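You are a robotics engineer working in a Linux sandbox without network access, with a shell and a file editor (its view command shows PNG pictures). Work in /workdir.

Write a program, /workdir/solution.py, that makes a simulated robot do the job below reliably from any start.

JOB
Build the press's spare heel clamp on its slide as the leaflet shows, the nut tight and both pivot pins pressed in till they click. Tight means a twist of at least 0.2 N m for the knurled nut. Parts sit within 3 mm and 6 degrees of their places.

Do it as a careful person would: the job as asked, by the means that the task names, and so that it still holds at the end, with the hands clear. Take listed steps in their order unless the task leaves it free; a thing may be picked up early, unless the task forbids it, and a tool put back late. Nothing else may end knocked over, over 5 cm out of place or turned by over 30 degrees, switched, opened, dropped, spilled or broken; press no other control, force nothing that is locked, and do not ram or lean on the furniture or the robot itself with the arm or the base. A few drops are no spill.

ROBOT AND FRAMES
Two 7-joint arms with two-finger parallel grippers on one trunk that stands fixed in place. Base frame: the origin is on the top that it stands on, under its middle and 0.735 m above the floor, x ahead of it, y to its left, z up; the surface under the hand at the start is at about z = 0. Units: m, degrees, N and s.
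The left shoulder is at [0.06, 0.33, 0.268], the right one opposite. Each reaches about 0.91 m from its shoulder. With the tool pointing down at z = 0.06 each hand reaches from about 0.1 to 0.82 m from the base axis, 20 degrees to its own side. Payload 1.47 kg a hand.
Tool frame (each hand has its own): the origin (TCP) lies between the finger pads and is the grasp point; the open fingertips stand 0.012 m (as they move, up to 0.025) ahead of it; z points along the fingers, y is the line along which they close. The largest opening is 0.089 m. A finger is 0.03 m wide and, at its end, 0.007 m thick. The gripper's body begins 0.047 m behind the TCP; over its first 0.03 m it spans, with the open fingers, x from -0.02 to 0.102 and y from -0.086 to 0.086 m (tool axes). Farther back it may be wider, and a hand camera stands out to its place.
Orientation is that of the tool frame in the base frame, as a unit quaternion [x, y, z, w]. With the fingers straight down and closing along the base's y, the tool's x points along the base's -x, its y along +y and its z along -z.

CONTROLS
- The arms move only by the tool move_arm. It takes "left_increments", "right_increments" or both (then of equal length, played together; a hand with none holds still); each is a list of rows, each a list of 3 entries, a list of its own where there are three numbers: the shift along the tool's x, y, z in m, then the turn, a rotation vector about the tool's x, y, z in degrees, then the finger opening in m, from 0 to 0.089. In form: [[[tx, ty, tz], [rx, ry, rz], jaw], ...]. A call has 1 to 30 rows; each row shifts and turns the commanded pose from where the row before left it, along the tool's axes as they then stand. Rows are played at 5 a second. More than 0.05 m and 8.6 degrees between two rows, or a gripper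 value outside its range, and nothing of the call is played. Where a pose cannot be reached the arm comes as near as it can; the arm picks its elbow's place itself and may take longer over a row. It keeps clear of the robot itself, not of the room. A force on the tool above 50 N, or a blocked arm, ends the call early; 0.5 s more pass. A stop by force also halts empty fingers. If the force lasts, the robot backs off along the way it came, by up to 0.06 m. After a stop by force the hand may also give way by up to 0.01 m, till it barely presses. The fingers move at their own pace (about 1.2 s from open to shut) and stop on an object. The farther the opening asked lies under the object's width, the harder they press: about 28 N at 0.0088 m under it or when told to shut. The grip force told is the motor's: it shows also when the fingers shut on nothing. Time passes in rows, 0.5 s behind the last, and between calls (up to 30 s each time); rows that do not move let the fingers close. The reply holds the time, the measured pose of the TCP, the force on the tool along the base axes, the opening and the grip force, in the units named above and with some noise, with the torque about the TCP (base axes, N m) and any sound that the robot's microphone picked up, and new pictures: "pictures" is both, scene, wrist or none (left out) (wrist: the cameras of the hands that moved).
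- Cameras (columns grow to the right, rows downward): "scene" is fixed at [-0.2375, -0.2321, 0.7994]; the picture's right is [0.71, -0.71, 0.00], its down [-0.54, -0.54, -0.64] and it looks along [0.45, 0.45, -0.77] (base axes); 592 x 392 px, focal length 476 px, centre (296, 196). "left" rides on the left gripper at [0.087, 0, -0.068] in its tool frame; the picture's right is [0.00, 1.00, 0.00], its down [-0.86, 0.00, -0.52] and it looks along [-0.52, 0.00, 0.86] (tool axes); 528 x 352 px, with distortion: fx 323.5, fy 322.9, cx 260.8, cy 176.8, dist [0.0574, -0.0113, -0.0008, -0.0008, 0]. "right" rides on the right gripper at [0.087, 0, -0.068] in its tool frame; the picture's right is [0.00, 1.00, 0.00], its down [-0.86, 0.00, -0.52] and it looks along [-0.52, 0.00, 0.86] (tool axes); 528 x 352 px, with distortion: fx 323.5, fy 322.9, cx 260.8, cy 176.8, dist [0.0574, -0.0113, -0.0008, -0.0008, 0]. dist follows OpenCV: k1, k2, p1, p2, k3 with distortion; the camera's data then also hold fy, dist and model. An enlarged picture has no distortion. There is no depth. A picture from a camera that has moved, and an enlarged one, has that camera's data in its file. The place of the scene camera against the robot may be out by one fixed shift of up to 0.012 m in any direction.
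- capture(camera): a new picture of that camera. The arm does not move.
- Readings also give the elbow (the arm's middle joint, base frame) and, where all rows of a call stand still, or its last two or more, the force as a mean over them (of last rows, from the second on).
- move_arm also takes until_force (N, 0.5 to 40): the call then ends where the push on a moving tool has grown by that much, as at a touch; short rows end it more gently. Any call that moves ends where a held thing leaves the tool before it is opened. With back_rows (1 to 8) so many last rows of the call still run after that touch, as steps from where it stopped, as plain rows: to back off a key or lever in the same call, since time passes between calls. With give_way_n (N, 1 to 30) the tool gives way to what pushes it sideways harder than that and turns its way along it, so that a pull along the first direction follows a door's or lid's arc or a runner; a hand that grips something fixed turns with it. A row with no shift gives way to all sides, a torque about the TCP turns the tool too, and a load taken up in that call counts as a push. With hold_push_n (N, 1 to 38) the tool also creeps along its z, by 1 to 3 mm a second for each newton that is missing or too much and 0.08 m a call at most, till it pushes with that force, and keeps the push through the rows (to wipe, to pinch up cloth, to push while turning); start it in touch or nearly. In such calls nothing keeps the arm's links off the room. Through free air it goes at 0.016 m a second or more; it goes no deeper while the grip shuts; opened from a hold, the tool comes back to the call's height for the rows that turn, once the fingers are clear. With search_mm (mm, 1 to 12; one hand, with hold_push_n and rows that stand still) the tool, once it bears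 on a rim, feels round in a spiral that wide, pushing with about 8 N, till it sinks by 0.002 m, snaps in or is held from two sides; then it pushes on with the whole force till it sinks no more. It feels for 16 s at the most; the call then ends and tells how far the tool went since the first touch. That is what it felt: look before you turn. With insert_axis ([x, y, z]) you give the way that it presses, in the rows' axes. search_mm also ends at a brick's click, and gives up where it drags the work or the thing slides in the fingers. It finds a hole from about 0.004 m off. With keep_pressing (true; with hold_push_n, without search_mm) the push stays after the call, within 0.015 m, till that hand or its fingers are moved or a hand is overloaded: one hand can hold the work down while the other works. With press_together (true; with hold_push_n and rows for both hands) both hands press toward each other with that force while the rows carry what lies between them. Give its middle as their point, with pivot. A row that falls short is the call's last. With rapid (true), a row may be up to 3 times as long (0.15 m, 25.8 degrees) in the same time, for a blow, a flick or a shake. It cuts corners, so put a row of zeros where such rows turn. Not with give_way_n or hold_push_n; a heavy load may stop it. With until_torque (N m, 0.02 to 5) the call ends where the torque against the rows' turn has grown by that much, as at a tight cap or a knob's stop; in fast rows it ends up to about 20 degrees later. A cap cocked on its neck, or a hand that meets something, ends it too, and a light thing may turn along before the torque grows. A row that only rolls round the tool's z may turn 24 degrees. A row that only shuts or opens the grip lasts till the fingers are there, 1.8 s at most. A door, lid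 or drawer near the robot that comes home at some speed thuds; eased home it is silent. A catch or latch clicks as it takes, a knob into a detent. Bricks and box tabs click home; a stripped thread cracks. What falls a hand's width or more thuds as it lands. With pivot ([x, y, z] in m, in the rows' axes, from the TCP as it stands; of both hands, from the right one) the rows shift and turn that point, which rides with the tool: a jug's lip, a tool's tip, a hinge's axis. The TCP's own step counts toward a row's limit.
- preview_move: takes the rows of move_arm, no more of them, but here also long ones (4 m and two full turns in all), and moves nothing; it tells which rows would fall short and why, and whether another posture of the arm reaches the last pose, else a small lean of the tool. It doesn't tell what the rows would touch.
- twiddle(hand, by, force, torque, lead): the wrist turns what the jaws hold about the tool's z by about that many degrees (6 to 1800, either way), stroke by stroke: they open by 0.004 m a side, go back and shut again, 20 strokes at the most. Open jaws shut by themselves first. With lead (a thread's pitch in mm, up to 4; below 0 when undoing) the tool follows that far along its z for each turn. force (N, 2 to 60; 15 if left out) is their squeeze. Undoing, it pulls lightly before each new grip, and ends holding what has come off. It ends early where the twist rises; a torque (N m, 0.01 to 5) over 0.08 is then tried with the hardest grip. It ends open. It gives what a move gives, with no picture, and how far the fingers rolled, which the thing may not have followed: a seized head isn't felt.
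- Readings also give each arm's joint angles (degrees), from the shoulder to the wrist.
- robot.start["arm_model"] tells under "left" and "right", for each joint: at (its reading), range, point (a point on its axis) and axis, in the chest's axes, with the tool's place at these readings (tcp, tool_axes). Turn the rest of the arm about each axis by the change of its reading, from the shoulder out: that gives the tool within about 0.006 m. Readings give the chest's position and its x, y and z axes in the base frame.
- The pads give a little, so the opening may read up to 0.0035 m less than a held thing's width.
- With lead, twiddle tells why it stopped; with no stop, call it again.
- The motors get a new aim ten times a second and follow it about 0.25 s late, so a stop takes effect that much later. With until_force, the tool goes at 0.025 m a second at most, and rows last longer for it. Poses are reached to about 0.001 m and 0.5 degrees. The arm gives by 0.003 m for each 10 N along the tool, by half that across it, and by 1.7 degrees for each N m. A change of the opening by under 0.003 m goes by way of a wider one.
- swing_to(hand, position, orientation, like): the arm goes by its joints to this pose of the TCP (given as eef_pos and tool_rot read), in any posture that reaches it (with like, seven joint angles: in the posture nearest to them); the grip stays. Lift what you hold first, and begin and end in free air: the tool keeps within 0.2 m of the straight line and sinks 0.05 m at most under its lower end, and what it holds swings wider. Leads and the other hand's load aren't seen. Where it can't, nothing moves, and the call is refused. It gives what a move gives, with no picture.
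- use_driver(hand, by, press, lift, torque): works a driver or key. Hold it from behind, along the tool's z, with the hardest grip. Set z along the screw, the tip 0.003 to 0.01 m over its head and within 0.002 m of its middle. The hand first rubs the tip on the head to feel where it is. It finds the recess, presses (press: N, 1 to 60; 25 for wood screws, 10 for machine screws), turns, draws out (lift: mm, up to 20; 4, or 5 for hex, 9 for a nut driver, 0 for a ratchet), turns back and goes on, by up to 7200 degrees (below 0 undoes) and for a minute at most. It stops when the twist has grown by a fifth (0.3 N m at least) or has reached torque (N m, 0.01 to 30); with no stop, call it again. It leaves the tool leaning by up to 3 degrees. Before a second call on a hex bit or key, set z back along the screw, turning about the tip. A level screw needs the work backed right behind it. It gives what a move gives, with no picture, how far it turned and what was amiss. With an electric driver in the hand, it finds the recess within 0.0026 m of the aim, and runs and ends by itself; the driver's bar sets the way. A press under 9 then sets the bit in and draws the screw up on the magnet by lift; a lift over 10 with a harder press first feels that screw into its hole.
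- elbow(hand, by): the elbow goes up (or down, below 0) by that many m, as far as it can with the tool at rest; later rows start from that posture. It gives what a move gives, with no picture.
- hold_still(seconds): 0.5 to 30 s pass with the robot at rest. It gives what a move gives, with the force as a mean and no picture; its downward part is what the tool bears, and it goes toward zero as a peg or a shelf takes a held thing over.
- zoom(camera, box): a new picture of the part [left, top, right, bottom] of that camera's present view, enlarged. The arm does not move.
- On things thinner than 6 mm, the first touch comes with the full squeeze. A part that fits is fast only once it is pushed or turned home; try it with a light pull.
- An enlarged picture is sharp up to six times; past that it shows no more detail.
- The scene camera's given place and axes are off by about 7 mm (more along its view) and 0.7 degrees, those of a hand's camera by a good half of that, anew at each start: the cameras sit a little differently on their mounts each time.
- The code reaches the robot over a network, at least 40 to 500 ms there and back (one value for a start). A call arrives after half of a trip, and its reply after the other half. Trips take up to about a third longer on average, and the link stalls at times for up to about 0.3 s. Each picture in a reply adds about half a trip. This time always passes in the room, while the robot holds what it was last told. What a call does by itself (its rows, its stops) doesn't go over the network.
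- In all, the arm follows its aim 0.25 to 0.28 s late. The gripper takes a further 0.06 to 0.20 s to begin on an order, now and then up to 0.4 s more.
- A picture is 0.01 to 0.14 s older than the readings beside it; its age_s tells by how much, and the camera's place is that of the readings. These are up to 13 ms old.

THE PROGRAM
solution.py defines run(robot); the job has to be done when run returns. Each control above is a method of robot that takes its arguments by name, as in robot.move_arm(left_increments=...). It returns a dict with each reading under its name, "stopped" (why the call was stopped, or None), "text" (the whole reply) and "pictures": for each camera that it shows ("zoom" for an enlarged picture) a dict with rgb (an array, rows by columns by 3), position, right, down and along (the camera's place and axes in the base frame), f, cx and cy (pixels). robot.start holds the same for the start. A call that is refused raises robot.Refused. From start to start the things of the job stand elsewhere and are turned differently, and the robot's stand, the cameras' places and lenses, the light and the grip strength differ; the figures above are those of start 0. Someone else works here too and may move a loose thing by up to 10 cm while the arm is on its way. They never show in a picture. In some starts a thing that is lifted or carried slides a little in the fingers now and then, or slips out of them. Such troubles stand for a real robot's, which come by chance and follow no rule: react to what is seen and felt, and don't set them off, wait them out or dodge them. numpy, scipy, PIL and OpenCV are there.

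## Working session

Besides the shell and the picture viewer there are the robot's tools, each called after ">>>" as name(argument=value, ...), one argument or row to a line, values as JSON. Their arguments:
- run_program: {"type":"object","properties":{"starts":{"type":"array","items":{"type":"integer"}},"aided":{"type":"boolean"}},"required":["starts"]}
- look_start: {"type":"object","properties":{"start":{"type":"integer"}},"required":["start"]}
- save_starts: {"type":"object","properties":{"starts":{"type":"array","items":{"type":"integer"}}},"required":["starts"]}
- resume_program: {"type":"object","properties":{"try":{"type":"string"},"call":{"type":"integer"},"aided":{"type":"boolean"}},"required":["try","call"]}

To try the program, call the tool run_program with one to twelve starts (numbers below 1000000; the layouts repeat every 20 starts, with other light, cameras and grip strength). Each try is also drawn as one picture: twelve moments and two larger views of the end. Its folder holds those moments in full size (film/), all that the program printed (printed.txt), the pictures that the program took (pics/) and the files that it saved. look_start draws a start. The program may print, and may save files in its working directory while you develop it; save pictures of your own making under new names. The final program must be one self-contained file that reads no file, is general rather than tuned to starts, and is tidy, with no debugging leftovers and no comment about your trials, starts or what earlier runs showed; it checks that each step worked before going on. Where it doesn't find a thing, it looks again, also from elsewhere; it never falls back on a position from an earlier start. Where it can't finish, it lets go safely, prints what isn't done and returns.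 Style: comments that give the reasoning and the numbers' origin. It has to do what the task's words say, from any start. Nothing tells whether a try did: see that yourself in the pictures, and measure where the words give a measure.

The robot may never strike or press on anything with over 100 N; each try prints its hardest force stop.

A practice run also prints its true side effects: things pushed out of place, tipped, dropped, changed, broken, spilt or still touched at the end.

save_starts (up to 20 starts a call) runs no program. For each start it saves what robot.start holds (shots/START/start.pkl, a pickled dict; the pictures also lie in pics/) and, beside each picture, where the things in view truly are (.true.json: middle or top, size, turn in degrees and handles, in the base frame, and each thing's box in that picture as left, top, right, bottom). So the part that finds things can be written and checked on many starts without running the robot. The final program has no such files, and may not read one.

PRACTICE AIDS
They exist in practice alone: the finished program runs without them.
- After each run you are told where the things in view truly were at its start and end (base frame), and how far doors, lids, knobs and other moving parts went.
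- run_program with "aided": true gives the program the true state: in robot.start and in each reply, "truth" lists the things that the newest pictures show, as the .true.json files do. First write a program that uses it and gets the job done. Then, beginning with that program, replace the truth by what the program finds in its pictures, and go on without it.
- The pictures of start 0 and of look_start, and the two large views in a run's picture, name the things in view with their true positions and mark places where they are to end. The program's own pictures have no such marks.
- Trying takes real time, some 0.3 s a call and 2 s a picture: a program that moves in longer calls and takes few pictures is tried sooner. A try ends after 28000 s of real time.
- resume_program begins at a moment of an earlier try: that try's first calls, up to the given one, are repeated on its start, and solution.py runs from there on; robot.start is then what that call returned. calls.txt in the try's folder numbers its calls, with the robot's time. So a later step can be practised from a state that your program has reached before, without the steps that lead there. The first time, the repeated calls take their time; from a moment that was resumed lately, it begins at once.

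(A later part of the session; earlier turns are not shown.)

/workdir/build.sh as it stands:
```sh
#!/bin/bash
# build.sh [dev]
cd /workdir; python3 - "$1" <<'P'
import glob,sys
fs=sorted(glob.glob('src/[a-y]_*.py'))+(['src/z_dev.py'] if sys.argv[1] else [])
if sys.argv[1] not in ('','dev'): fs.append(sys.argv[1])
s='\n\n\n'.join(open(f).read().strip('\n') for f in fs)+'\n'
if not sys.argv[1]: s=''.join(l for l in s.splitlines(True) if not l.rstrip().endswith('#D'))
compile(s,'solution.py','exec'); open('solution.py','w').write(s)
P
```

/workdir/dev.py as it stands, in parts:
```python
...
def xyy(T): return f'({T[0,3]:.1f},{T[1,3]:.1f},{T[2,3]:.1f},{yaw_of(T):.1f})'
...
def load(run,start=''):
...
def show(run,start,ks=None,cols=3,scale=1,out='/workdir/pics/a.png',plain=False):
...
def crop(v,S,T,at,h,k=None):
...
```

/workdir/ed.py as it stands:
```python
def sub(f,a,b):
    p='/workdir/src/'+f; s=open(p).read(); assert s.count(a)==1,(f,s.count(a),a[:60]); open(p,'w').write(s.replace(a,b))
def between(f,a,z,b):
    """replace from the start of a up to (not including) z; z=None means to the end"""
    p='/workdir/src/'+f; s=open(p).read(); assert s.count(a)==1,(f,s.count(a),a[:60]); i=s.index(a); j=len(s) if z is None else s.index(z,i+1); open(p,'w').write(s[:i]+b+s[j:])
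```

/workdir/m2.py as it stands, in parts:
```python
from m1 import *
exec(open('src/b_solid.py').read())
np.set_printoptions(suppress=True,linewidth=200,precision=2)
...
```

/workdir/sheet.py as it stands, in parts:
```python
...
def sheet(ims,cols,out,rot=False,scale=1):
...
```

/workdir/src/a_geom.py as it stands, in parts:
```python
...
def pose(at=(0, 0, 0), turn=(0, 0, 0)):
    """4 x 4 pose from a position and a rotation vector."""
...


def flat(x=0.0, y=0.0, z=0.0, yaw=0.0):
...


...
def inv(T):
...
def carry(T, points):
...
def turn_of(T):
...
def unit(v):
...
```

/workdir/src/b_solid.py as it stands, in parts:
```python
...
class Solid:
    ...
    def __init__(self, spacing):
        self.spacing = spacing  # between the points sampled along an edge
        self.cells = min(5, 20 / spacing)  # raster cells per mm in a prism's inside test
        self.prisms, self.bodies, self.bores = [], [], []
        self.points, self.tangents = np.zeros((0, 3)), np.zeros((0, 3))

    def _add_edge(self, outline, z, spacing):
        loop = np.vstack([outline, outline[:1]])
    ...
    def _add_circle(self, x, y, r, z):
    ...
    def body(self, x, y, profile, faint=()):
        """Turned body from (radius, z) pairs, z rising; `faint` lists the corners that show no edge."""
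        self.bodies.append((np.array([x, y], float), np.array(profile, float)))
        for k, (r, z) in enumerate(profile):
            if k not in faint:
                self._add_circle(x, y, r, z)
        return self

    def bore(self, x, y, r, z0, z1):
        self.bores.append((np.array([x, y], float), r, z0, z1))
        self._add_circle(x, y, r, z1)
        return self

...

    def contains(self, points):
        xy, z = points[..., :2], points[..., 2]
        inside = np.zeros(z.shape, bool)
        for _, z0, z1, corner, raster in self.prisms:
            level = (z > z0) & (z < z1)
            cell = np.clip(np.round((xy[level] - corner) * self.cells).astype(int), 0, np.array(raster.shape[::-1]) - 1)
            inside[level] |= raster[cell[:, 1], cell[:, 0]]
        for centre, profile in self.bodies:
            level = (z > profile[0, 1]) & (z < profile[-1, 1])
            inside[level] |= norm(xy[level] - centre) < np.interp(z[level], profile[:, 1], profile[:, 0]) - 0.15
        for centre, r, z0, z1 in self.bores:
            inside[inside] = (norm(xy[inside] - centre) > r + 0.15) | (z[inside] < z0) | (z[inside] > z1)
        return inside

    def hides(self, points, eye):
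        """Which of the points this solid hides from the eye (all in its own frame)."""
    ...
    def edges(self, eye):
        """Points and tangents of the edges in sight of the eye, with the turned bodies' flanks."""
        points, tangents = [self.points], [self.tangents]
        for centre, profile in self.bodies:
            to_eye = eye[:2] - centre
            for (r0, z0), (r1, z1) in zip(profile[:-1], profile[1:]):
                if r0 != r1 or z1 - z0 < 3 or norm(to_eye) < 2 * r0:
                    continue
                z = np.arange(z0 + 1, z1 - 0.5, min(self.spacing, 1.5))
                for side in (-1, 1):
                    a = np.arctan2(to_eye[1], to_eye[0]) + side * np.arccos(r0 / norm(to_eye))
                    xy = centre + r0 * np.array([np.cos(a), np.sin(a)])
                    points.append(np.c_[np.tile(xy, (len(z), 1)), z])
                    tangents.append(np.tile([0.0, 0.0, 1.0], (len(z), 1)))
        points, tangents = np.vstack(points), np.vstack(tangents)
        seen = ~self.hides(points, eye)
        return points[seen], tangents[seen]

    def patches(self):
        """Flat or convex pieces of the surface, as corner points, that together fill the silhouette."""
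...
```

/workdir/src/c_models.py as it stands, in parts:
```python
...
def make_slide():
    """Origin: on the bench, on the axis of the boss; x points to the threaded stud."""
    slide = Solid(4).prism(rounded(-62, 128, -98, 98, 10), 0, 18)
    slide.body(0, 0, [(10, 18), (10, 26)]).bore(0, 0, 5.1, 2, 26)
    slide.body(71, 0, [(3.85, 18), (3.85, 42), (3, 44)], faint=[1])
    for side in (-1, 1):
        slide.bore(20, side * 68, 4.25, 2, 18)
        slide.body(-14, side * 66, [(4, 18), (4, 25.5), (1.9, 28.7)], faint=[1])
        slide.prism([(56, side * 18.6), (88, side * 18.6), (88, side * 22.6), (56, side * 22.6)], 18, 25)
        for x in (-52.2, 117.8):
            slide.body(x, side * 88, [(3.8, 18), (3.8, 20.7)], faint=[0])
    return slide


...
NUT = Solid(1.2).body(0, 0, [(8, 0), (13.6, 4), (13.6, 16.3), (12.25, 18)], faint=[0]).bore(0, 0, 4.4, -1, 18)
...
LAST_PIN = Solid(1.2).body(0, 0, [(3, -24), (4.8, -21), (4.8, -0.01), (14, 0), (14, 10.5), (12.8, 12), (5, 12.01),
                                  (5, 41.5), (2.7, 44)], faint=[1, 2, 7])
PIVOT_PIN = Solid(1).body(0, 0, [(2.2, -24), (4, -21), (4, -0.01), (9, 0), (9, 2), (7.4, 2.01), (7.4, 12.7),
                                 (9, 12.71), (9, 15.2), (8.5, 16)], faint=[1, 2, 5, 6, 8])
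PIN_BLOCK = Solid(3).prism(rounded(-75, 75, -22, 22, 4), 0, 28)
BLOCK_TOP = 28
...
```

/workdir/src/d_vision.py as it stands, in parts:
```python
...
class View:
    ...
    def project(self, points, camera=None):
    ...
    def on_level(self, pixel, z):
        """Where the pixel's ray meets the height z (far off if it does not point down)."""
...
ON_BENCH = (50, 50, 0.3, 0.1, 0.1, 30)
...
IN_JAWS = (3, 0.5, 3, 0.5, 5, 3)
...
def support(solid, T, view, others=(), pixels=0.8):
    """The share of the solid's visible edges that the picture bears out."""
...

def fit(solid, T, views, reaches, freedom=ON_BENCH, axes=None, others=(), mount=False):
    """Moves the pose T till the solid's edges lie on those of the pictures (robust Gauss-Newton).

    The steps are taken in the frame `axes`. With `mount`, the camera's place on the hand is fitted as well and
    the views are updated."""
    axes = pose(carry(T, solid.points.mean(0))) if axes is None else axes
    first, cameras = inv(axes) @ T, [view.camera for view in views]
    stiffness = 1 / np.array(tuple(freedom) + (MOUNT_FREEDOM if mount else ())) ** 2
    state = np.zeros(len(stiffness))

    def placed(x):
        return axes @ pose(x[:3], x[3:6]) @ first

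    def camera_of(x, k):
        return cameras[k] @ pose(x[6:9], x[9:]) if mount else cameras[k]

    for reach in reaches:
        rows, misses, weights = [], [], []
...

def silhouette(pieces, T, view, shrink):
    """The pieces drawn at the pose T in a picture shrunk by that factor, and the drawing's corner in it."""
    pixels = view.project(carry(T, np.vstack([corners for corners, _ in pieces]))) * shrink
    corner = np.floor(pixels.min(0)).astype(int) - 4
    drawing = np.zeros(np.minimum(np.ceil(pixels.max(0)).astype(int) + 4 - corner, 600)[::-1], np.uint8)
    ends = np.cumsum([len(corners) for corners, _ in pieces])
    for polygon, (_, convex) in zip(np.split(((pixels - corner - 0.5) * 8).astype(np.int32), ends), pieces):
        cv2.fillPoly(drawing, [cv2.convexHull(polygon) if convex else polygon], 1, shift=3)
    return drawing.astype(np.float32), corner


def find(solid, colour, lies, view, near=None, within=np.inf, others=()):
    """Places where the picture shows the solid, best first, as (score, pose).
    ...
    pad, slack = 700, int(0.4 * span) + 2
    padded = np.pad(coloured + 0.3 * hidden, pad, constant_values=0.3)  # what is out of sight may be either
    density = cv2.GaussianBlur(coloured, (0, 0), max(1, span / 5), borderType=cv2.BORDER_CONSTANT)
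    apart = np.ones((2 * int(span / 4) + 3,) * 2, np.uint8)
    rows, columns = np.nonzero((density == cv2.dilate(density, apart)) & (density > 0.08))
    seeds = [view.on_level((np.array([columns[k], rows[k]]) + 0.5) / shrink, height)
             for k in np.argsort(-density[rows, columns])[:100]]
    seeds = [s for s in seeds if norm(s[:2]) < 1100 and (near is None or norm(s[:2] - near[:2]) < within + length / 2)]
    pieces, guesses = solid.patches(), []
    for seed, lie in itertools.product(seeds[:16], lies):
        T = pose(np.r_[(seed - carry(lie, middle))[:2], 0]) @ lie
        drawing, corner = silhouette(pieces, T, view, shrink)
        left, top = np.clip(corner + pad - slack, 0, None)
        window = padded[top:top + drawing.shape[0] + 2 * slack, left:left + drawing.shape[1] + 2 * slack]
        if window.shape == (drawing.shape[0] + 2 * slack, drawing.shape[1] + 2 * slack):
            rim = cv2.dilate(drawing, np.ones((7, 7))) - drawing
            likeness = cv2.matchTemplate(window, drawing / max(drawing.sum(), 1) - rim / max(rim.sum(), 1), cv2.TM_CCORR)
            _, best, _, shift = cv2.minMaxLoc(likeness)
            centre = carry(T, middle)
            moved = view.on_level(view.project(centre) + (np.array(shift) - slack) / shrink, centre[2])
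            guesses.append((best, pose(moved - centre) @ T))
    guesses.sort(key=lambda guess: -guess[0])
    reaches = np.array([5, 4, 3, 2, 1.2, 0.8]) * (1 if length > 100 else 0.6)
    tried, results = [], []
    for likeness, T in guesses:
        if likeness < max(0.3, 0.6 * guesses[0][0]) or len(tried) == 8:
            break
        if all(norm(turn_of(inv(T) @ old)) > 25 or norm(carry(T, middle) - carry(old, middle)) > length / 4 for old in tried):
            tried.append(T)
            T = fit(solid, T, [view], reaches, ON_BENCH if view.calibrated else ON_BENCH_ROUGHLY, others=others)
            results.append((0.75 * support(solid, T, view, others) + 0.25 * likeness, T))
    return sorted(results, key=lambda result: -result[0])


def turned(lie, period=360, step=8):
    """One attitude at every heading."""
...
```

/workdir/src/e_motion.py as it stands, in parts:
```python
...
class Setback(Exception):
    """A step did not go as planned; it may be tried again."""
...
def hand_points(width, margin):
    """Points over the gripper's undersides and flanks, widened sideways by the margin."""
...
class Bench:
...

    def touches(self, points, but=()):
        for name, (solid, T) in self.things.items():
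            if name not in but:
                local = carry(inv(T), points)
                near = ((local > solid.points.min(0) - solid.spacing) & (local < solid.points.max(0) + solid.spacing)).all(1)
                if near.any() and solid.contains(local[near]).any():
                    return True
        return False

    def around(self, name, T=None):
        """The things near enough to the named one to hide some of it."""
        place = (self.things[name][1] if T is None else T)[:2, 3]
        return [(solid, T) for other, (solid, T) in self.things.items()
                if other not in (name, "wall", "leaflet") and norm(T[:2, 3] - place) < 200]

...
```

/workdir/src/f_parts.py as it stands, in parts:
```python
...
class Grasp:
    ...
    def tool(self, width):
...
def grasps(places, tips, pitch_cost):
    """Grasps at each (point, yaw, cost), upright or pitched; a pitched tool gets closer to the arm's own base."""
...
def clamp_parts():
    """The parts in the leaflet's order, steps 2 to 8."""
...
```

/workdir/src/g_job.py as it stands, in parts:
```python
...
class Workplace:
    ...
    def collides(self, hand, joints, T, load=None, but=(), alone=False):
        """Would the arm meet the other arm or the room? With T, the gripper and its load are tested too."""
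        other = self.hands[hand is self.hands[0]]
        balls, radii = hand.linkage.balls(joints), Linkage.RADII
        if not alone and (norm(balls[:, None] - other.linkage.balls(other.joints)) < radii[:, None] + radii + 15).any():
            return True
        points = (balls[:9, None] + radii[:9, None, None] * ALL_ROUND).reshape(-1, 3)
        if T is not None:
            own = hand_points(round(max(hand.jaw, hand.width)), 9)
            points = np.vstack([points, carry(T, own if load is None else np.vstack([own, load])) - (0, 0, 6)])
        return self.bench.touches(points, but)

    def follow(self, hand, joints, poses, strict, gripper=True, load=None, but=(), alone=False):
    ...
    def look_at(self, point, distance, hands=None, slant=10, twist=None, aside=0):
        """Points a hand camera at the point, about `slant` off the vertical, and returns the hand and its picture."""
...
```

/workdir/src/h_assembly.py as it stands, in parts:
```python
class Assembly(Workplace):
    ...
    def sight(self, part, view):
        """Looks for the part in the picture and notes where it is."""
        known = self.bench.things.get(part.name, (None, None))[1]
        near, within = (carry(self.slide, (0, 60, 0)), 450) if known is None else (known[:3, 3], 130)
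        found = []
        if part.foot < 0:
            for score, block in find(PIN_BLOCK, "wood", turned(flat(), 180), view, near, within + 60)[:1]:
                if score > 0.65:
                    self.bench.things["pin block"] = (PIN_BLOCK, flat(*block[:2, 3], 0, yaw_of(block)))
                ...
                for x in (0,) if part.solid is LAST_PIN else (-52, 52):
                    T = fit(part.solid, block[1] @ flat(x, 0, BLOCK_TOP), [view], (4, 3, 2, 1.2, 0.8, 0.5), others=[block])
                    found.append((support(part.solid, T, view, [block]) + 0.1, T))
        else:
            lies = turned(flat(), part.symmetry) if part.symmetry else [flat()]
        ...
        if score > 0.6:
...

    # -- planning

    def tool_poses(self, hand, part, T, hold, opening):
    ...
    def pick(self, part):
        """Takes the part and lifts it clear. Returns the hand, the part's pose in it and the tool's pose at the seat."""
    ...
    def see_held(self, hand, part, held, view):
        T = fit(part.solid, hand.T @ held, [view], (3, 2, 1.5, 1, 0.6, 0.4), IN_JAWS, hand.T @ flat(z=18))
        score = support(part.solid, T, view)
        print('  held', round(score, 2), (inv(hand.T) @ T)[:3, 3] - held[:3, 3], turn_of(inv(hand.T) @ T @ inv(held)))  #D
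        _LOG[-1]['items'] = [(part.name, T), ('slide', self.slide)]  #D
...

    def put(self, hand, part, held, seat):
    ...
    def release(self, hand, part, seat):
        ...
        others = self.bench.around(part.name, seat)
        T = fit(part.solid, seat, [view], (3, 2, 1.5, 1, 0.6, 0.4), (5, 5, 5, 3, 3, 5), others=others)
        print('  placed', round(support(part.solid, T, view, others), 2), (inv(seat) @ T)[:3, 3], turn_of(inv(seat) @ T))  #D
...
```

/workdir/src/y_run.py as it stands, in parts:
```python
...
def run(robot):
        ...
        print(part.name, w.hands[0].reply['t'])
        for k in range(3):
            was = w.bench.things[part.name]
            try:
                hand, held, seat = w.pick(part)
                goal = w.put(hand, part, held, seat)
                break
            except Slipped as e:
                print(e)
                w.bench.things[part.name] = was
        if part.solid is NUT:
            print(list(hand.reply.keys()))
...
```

View /workdir/pics/a.png

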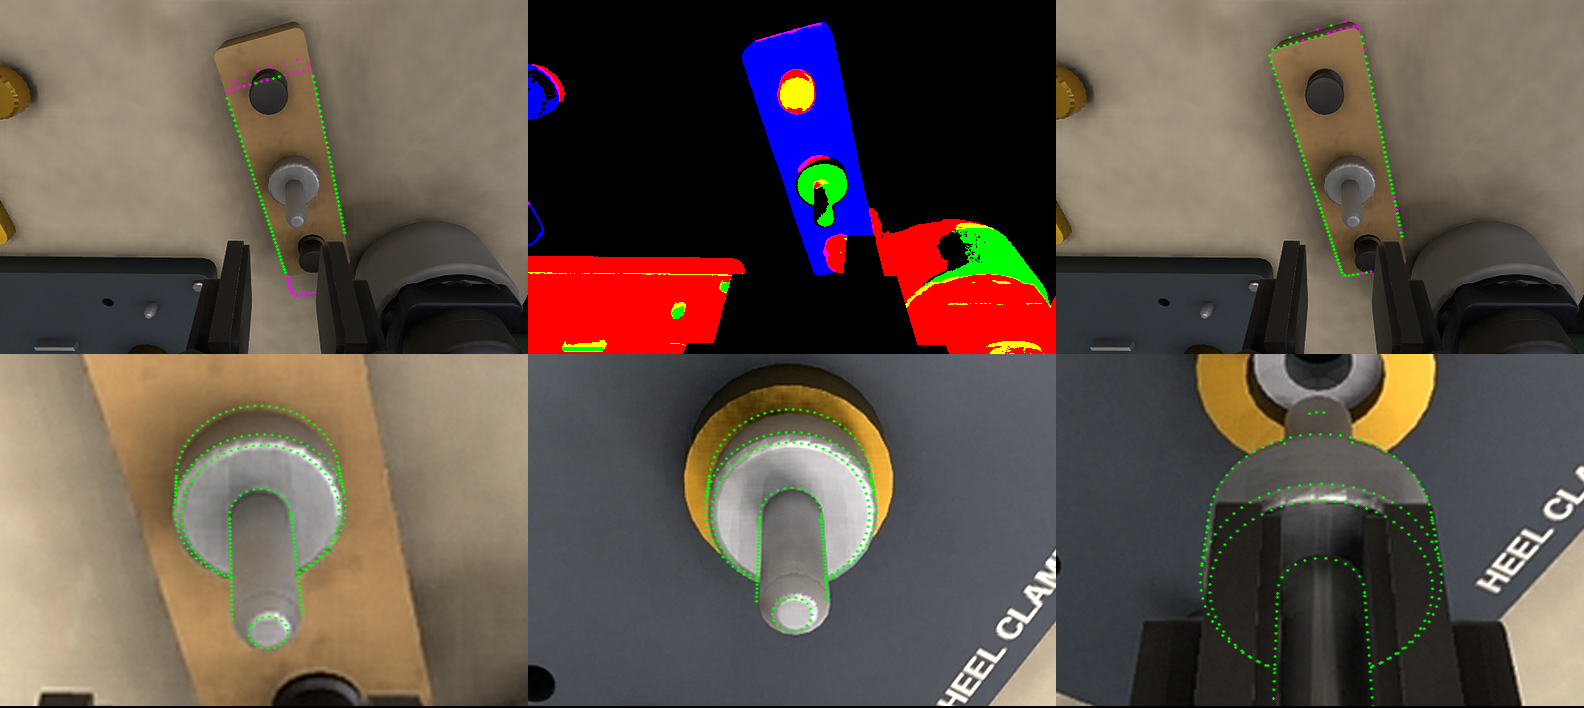

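```bash
cd /workdir && python3 - <<'E'
from ed import *
sub('b_solid.py','''        self.points, self.tangents = np.zeros((0, 3)), np.zeros((0, 3))

    def _add_edge(self, outline, z, spacing):''','''        self.points, self.tangents, self.faint = np.zeros((0, 3)), np.zeros((0, 3)), []

    def _add_edge(self, outline, z, spacing):''')
between('b_solid.py','''        """Turned body from''','''    def bore''','''        """Turned body from (radius, z) pairs, z rising; the corners listed as `faint` show only in its outline."""
        self.bodies.append((np.array([x, y], float), np.array(profile, float)))
        for k, (r, z) in enumerate(profile):
            first = len(self.points)
            self._add_circle(x, y, r, z)
            if k in faint:
                self.faint += range(first, len(self.points))
        return self

''')
sub('b_solid.py','''        seen = ~self.hides(points, eye)
''','''        seen = ~self.hides(points, eye)
        seen[self.faint] &= ~self.hides(points[self.faint], 2 * points[self.faint] - eye)
''')
between('d_vision.py',"    pieces, guesses = solid.patches(), []","    reaches = np.array([5, 4",'''    pieces = solid.patches()

    def slid(T):
        drawing, corner = silhouette(pieces, T, view, shrink)
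        left, top = np.clip(corner + pad - slack, 0, None)
        window = padded[top:top + drawing.shape[0] + 2 * slack, left:left + drawing.shape[1] + 2 * slack]
        if window.shape != (drawing.shape[0] + 2 * slack, drawing.shape[1] + 2 * slack):
            return 0, T
        rim = cv2.dilate(drawing, np.ones((7, 7))) - drawing
        likeness = cv2.matchTemplate(window, drawing / max(drawing.sum(), 1) - rim / max(rim.sum(), 1), cv2.TM_CCORR)
        _, best, _, shift = cv2.minMaxLoc(likeness)
        centre = carry(T, middle)
        return best, pose(view.on_level(view.project(centre) + (np.array(shift) - slack) / shrink, centre[2]) - centre) @ T

    guesses = best_first(slid(pose(np.r_[(seed - carry(lie, middle))[:2], 0]) @ lie) for seed in seeds[:16] for lie in lies)
    guesses = best_first(slid(slid(T)[1]) for _, T in guesses[:40])  # from near by, a shift changes the silhouette
''')
sub('d_vision.py','''    return sorted(results, key=lambda result: -result[0])
''','''    return best_first(results)
''')
sub('d_vision.py','''def silhouette(''','''def best_first(scored):
    return sorted(scored, key=lambda entry: -entry[0])


def refine(solid, T, view, freedom=ON_BENCH, axes=None, others=(), nudges=(1.3,)):
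    """The best (support, pose) of several fits begun round T: a single fit may catch on a neighbouring edge."""
    up, side = view.camera[:3, 1], view.camera[:3, 0]
    if freedom[2] < 1:
        up = unit(up * (1, 1, 0))
    rough = fit(solid, T, [view], (3, 2, 1.5, 1), freedom, axes, others)
    starts = [T, rough] + [pose(sign * nudge * way) @ rough for nudge in nudges for sign in (-1, 1) for way in (up, side)]
    fits = [fit(solid, start, [view], (0.9, 0.6, 0.45), freedom, axes, others, anchor=T) for start in starts]
    return best_first((support(solid, T, view, others), T) for T in fits)[0]


def silhouette(''')
sub('d_vision.py',"axes=None, others=(), mount=False):","axes=None, others=(), mount=False, anchor=None):")
sub('d_vision.py','''    The steps are taken in the frame `axes`. With `mount`, the camera's place on the hand is fitted as well and
    the views are updated."""
    axes = pose(carry(T, solid.points.mean(0))) if axes is None else axes
    first, cameras = inv(axes) @ T, [view.camera for view in views]
''','''    The steps are taken in the frame `axes`, and `freedom` counts from `anchor`. With `mount`, the camera's place on
    the hand is fitted as well and the views are updated."""
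    anchor = T if anchor is None else anchor
    axes = pose(carry(anchor, solid.points.mean(0))) if axes is None else axes
    first, cameras = inv(axes) @ anchor, [view.camera for view in views]
''')
sub('d_vision.py','''    state = np.zeros(len(stiffness))
''','''    start = inv(axes) @ T @ inv(first)
    state = np.r_[start[:3, 3], turn_of(start), np.zeros(len(stiffness) - 6)]
''')
sub('c_models.py',"(5, 41.5), (2.7, 44)]","(5, 41.5), (2.5, 44)]")
sub('c_models.py',"[(3.8, 18), (3.8, 20.7)], faint=[0])","[(3.8, 18), (3.8, 20.7)], faint=[0])")
E
cat > t.py <<'E'
from dev import *
V=load(11,0); W=load(10,0)
ims=[]
for v in (V[11],V[12],W[11]):
    r=find(PIN_BLOCK,'wood',turned(flat(),180),v,np.array([102,-100,0]),190); print([(round(s,2),xyy(T)) for s,T in r])
    B=r[0][1]
    for S,x in ((LAST_PIN,0),(PIVOT_PIN,52),(PIVOT_PIN,-52)):
        t=time.time(); s,T=refine(S,B@flat(x,0,28),v,others=[(PIN_BLOCK,B)]); print('   ',round(s,2),xyy(T),round(time.time()-t,2))
        if v is V[11] and x<=0: ims.append(crop(v,S,T,carry(T,(0,0,15 if x==0 else 8)),28 if x==0 else 16))
s,T=refine(LAST_PIN,flat(220.2,85,30),W[13],(5,5,5,3,3,5)); print(s,xyy(T),turn_of(T))
ims.append(crop(W[13],LAST_PIN,T,(220,85,47),28))
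v=W[12]; T0=v.tool@inv(clamp_parts()[1].grasps[0].tool(10))
ims.append(crop(v,LAST_PIN,T0,carry(T0,(0,0,15)),38))
s,T=refine(LAST_PIN,T0,v,IN_JAWS,v.tool@flat(z=18)); print(s,(inv(T0)@T)[:3,3],turn_of(inv(T0)@T))
ims.append(crop(v,LAST_PIN,T,carry(T0,(0,0,15)),38))
sheet(ims,3,'pics/a.png')
E
python3 t.py
```

```text
[(np.float64(0.9), '(102.6,-99.3,-0.3,104.9)')]
    0.73 (102.6,-98.8,27.5,92.6) 0.08
    0.84 (89.1,-48.8,27.6,102.8) 0.07
    0.92 (116.0,-149.5,27.6,101.8) 0.07
[(np.float64(0.81), '(103.4,-102.0,-0.3,104.9)')]
    0.75 (102.7,-98.8,27.7,98.3) 0.07
    0.84 (89.1,-48.9,27.7,98.0) 0.06
    0.92 (116.1,-149.5,27.6,103.6) 0.07
[(np.float64(0.88), '(102.4,-99.9,-0.2,104.8)')]
    0.72 (102.4,-99.4,27.6,102.1) 0.08
    0.89 (89.0,-49.4,27.5,104.5) 0.07
    0.9 (115.8,-150.1,27.7,100.5) 0.07
0.8814814814814815 (219.6,85.4,30.1,-0.1) [ 0.17 -0.09 -0.06]
0.7346938775510204 [ 0.   -0.06  0.08] [ 0.33  0.22 -0.05]
```

View /workdir/pics/a.png

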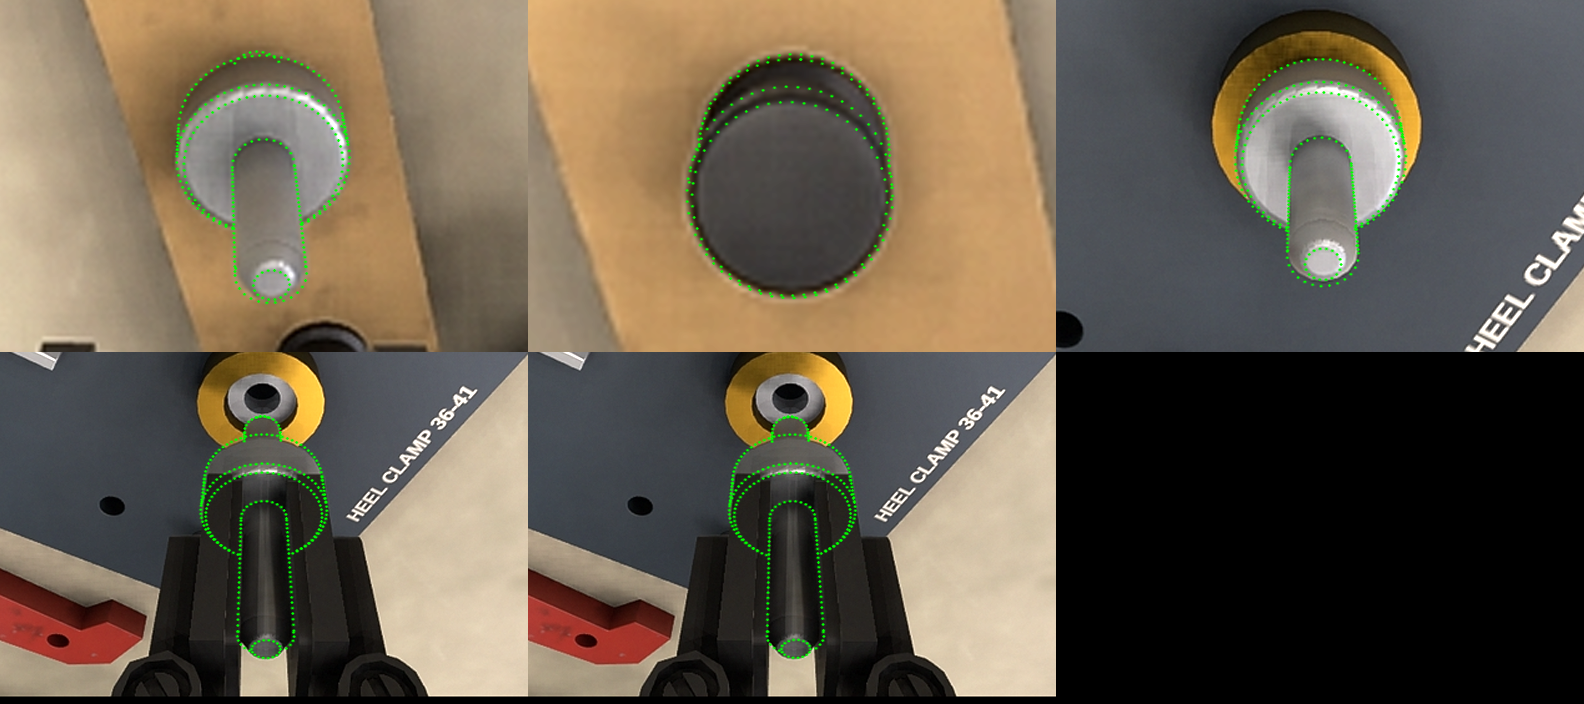

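```bash
cd /workdir && python3 - <<'E'
from ed import *
sub('c_models.py',"(5, 41.5), (2.5, 44)]","(5, 40.2), (2.5, 44)]")
sub('h_assembly.py','''                    T = fit(part.solid, block[1] @ flat(x, 0, BLOCK_TOP), [view], (4, 3, 2, 1.2, 0.8, 0.5), others=[block])
                    found.append((support(part.solid, T, view, [block]) + 0.1, T))
''','''                    score, T = refine(part.solid, block[1] @ flat(x, 0, BLOCK_TOP), view, others=[block])
                    found.append((score + 0.1, flat(*T[:2, 3], BLOCK_TOP)))
''')
sub('h_assembly.py','''        T = fit(part.solid, hand.T @ held, [view], (3, 2, 1.5, 1, 0.6, 0.4), IN_JAWS, hand.T @ flat(z=18))
        score = support(part.solid, T, view)
''','''        score, T = refine(part.solid, hand.T @ held, view, IN_JAWS, hand.T @ flat(z=18))
''')
sub('h_assembly.py','''T = fit(part.solid, seat, [view], (3, 2, 1.5, 1, 0.6, 0.4), (5, 5, 5, 3, 3, 5), others=others)''','''_, T = refine(part.solid, seat, view, (5, 5, 5, 3, 3, 5), others=others)''')
E
./build.sh dev
```

```text
(no output)
```

>>> run_program(
  starts=[0],
)

```text
start 0: the program ran to its end; ended at 135 s after 72 calls; force stops 0; side effects: wc band is still touched; picture: runs/012_start0/film.png
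truly, at the start (base frame, m): height ring middle [0.233, -0.069, 0.006], turned 167.0 degrees; last pin middle [0.102, -0.1, 0.038], turned -165.0 degrees; heel band middle [0.219, 0.454, 0.018], turned -105.0 degrees; clamp arm middle [0.28, 0.231, 0.014], turned -98.0 degrees; clamp arm middle [0.273, 0.337, 0.014], turned -88.0 degrees; tie bar middle [0.315, -0.106, 0.005], turned -86.0 degrees; knurled nut middle [0.265, -0.142, 0.009], turned -143.0 degrees; pivot pin middle [0.089, -0.049, 0.024], turned -165.0 degrees; pivot pin middle [0.116, -0.15, 0.024], turned -165.0 degrees; heel clamp leaflet middle [0.537, 0.016, 0.133], turned -105.0 degrees
truly, at the end (base frame, m): height ring middle [0.22, 0.085, 0.024], turned 174.0 degrees; last pin middle [0.217, 0.083, 0.042], turned -131.0 degrees; heel band middle [0.261, 0.096, 0.094], turned -121.0 degrees; clamp arm middle [0.28, 0.231, 0.014], turned -98.0 degrees; clamp arm middle [0.273, 0.337, 0.014], turned -88.0 degrees; tie bar middle [0.315, -0.106, 0.005], turned -86.0 degrees; knurled nut middle [0.265, -0.142, 0.009], turned -143.0 degrees; pivot pin middle [0.089, -0.049, 0.024], turned -165.0 degrees; pivot pin middle [0.116, -0.15, 0.024], turned -165.0 degrees; heel clamp leaflet middle [0.537, 0.016, 0.133], turned -105.0 degrees; pin block middle [0.102, -0.1, 0.014], turned -75.0 degrees; cedar toe block middle [0.298, -0.549, 0.026], turned -168.0 degrees; shoe tree leaflet middle [0.519, -0.47, 0.133], turned -90.0 degrees; cedar side wing middle [0.194, -0.572, 0.024], turned -43.0 degrees; cedar heel block middle [0.292, -0.256, 0.025], turned 4.0 degrees; brass tube middle [0.214, -0.39, 0.018], turned 180.0 degrees
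CRASH ^^^^^^^^^^^^^^^^^^^^^^^
  File "solution.py", line 689, in play
    raise Setback(f"the {self.side} hand did not get to its goal {stopped}")
<run_path>.Setback: the left hand did not get to its goal
```

```bash
cd /workdir && tail -n +23 runs/012_start0/dbg.txt | cut -c1-700; python3 -c "
from dev import *
show(12,0,range(-6,0))"
```

```text
last pin 87.3
  plan left 0.92 True [-84. 436.  67.  -6.   0.   0.] [-57. 293.  69.  -3.   0.   0.]
  sight last pin 0.78 (102.6,-99.4,28.0,0.0)
  grip 9.6 miss [-0.88  0.38  0.1 ] [-0.5  0.4  0.3] 28.2
  held 0.76 [-0.14 -0.38  0.34] [-0.05  0.23 -0.26]
  over [ 0.67  0.16 22.56] [-0.11 -0.06  0.23]
  down [-0.43  0.06 -0.24] [-0.3  0.2 -0.2] [ 0.01  0.   -0.03] left joints allow a turn about the tool's z of: [220.0, -220
  placed 0.91 [-0.26  0.3  -0.49] [-0.3  -0.03 -0.43]
heel band 115.3
  plan left 3.23 True [  32.  219.   45. -138.    0.    0.] [-50. 319.  63. -40.   0.   0.]
  sight heel band 0.95 (265.3,442.1,0.0,-15.0)
  grip 14.0 miss [-0.45  0.77  0.02] [0.8 0.1 0.3] 27.9
Traceback (most recent call last):
  File "solution.py", line 1235, in run
    try: _run(robot)
         ~~~~^^^^^^^
  File "solution.py", line 1205, in run
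    goal = w.put(hand, part, held, seat)
  File "solution.py", line 1169, in put
    self.travel(hand, self.hover(part, seat @ inv(held), part.depth + 10), self.load(part, held))
    ~~~~~~~~~~~^^^^^^^^^^^^^^^^^^^^^^^^^^^^^^^^^^^^^^^^^^^^^^^^^^^^^^^^^^^^^^^^^^^^^^^^^^^^^^^^^^
  File "solution.py", line 913, in travel
    if not any(self.try_travel(hand, goal, strict, load, but) for strict in (True, False)):
           ~~~^^^^^^^^^^^^^^^^^^^^^^^^^^^^^^^^^^^^^^^^^^^^^^^^^^^^^^^^^^^^^^^^^^^^^^^^^^^^
  File "solution.py", line 913, in <genexpr>
    if not any(self.try_travel(hand, goal, strict, load, but) for strict in (True, False)):
               ~~~~~~~~~~~~~~~^^^^^^^^^^^^^^^^^^^^^^^^^^^^^^^
  File "solution.py", line 909, in try_travel
    hand.play([T for a, b in zip([hand.aim] + corners, corners) for T in hand.sweep(a, b, step)] + [goal])
    ~~~~~~~~~^^^^^^^^^^^^^^^^^^^^^^^^^^^^^^^^^^^^^^^^^^^^^^^^^^^^^^^^^^^^^^^^^^^^^^^^^^^^^^^^^^^^^^^^^^^^^
  File "solution.py", line 689, in play
    raise Setback(f"the {self.side} hand did not get to its goal {stopped}")
<run_path>.Setback: the left hand did not get to its goal 
```

View /workdir/pics/a.png

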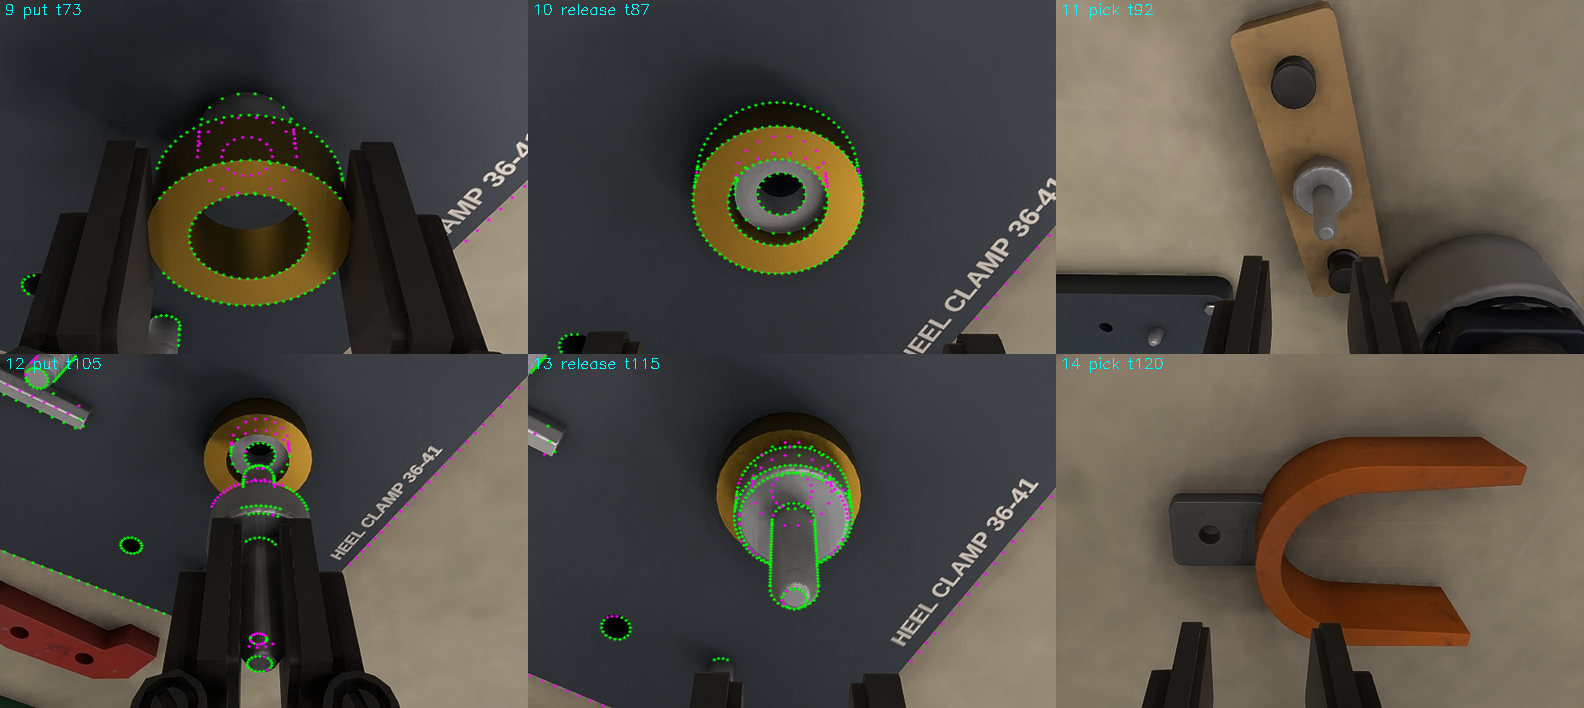

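```bash
cd /workdir && python3 - <<'E'
from ed import *
between('e_motion.py',"    def touches(self","    def around(",'''    def touches(self, points, but=(), berth=0):
        """Is any point inside a thing? With a berth, the low things count as boxes that much wider all round."""
        for name, (solid, T) in self.things.items():
            if name not in but:
                local, (low, high) = carry(inv(T), points), solid.bounds
                grow = berth if high[2] < 100 else 0
                near = ((local > low - (grow, grow, 0)) & (local < high + (grow, grow, 0))).all(1)
                if near.any() and (grow or solid.contains(local[near]).any()):
                    return True
        return False

''')
sub('b_solid.py','''    def contains(self''','''    @functools.cached_property
    def bounds(self):
        corners = [np.r_[xy, z] for outline, z0, z1, _, _ in self.prisms for xy in outline for z in (z0, z1)]
        corners += [np.r_[centre + side * r, z] for centre, profile in self.bodies for r, z in profile for side in (-1, 1)]
        return np.min(corners, axis=0), np.max(corners, axis=0)

    def contains(self''')
sub('g_job.py','''        if T is not None:
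            own = hand_points(round(max(hand.jaw, hand.width)), 9)
            points = np.vstack([points, carry(T, own if load is None else np.vstack([own, load])) - (0, 0, 6)])
        return self.bench.touches(points, but)
''','''        if T is not None:
            own = hand_points(round(max(hand.jaw, hand.width)), 5)
            points = np.vstack([points, carry(T, own if load is None else np.vstack([own, load])) - (0, 0, 10)])
        return self.bench.touches(points, but, berth=13)  # half the step between the poses tested along a path
''')
E
./build.sh dev
```

```text
(no output)
```

>>> run_program(
  starts=[0],
)

```text
start 0: the program ran to its end; ended at 69 s after 40 calls; force stops 0; side effects: none; picture: runs/013_start0/film.png
truly, at the start (base frame, m): height ring middle [0.233, -0.069, 0.006], turned 167.0 degrees; last pin middle [0.102, -0.1, 0.038], turned -165.0 degrees; heel band middle [0.219, 0.454, 0.018], turned -105.0 degrees; clamp arm middle [0.28, 0.231, 0.014], turned -98.0 degrees; clamp arm middle [0.273, 0.337, 0.014], turned -88.0 degrees; tie bar middle [0.315, -0.106, 0.005], turned -86.0 degrees; knurled nut middle [0.265, -0.142, 0.009], turned -143.0 degrees; pivot pin middle [0.089, -0.049, 0.024], turned -165.0 degrees; pivot pin middle [0.116, -0.15, 0.024], turned -165.0 degrees; heel clamp leaflet middle [0.537, 0.016, 0.133], turned -105.0 degrees
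truly, at the end (base frame, m): height ring middle [0.192, -0.14, 0.006], turned 160.0 degrees; last pin middle [0.102, -0.1, 0.038], turned -165.0 degrees; heel band middle [0.219, 0.454, 0.018], turned -105.0 degrees; clamp arm middle [0.28, 0.231, 0.014], turned -98.0 degrees; clamp arm middle [0.273, 0.337, 0.014], turned -88.0 degrees; tie bar middle [0.315, -0.106, 0.005], turned -86.0 degrees; knurled nut middle [0.265, -0.142, 0.009], turned -143.0 degrees; pivot pin middle [0.089, -0.049, 0.024], turned -165.0 degrees; pivot pin middle [0.116, -0.15, 0.024], turned -165.0 degrees; pin block middle [0.102, -0.1, 0.014], turned -75.0 degrees; cedar heel block middle [0.292, -0.256, 0.025], turned 4.0 degrees; heel clamp leaflet middle [0.537, 0.016, 0.133], turned -105.0 degrees; cedar toe block middle [0.298, -0.549, 0.026], turned -168.0 degrees; brass tube middle [0.214, -0.39, 0.018], turned 180.0 degrees; tube rest middle [0.195, -0.39, 0.009], turned -90.0 degrees; brass tube middle [0.174, -0.39, 0.018], turned 180.0 degrees
CRASH                 ~~~~~~^^^^^^
  File "solution.py", line 1163, in pick
    raise Setback(f"the fingers did not shut on the {part.name}")
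<run_path>.Setback: the fingers did not shut on the height ring
```

```bash
cd /workdir && tail -n +31 runs/013_start0/dbg.txt | cut -c1-700; python3 -c "
from dev import *
show(13,0,range(-6,0))"
```

```text
(no output)
```

View /workdir/pics/a.png

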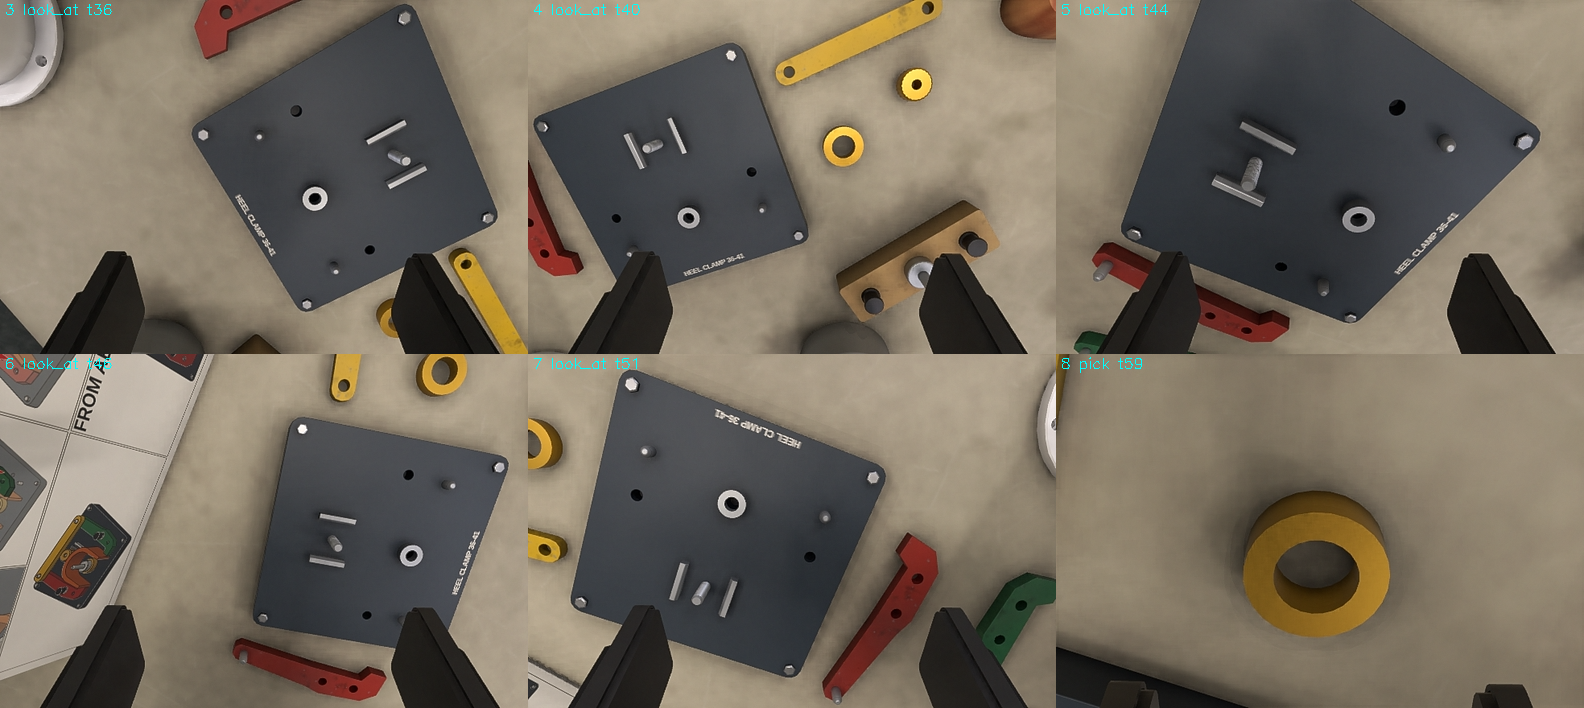

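```bash
cd /workdir && python3 - <<'E'
from ed import *
sub('h_assembly.py','''    # -- planning
''','''    def locate(self, part, near):
        """Looks for the part round the place where it was last, then all over the bench."""
        self.bench.things.pop(part.name, None)
        spots = [np.r_[near[:2], 0]] + [carry(self.slide, (x, y, 0)) for x, y in ((10, -180), (10, 290), (30, 0))]
        for twist, spot in itertools.product((None, 80, -80), spots):
            with contextlib.suppress(Setback):
                if self.sight(part, self.look_at(spot, 330, slant=15, twist=twist)[1]):
                    return
        raise Setback(f"the {part.name} was not found")

    # -- planning
''')
between('y_run.py','''        for k in range(3):
            was''','''        if part.solid is NUT''','''        for k in range(3):
            was = w.bench.things[part.name][1][:3, 3]
            try:
                hand, held, seat = w.pick(part)
                goal = w.put(hand, part, held, seat)
                break
            except Setback as e:
                print('SETBACK', e, [xyy(h.T) for h in w.hands])
                w.locate(part, was)
''')
E
./build.sh dev
```

```text
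(no output)
```

>>> run_program(
  starts=[0],
)

```text
start 0: the program ran to its end; ended at 272 s after 120 calls; force stops 0; side effects: none; picture: runs/014_start0/film.png
truly, at the start (base frame, m): height ring middle [0.233, -0.069, 0.006], turned 167.0 degrees; last pin middle [0.102, -0.1, 0.038], turned -165.0 degrees; heel band middle [0.219, 0.454, 0.018], turned -105.0 degrees; clamp arm middle [0.28, 0.231, 0.014], turned -98.0 degrees; clamp arm middle [0.273, 0.337, 0.014], turned -88.0 degrees; tie bar middle [0.315, -0.106, 0.005], turned -86.0 degrees; knurled nut middle [0.265, -0.142, 0.009], turned -143.0 degrees; pivot pin middle [0.089, -0.049, 0.024], turned -165.0 degrees; pivot pin middle [0.116, -0.15, 0.024], turned -165.0 degrees; heel clamp leaflet middle [0.537, 0.016, 0.133], turned -105.0 degrees
truly, at the end (base frame, m): height ring middle [0.219, 0.085, 0.024], turned 166.0 degrees; last pin middle [0.22, 0.085, 0.04], turned -135.0 degrees; heel band middle [0.243, 0.083, 0.036], turned -88.0 degrees; clamp arm middle [0.28, 0.231, 0.014], turned -98.0 degrees; clamp arm middle [0.273, 0.337, 0.014], turned -88.0 degrees; tie bar middle [0.315, -0.106, 0.005], turned -86.0 degrees; knurled nut middle [0.291, 0.085, 0.043], turned -105.0 degrees; pivot pin middle [0.089, -0.049, 0.024], turned -165.0 degrees; pivot pin middle [0.116, -0.15, 0.024], turned -165.0 degrees; heel clamp leaflet middle [0.537, 0.016, 0.133], turned -105.0 degrees; pin block middle [0.102, -0.1, 0.014], turned -75.0 degrees; cedar toe block middle [0.298, -0.549, 0.026], turned -168.0 degrees; shoe tree leaflet middle [0.519, -0.47, 0.133], turned -90.0 degrees; cedar side wing middle [0.194, -0.572, 0.024], turned -43.0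 degrees; cedar heel block middle [0.292, -0.256, 0.025], turned 4.0 degrees; brass tube middle [0.214, -0.39, 0.018], turned 180.0 degrees
```

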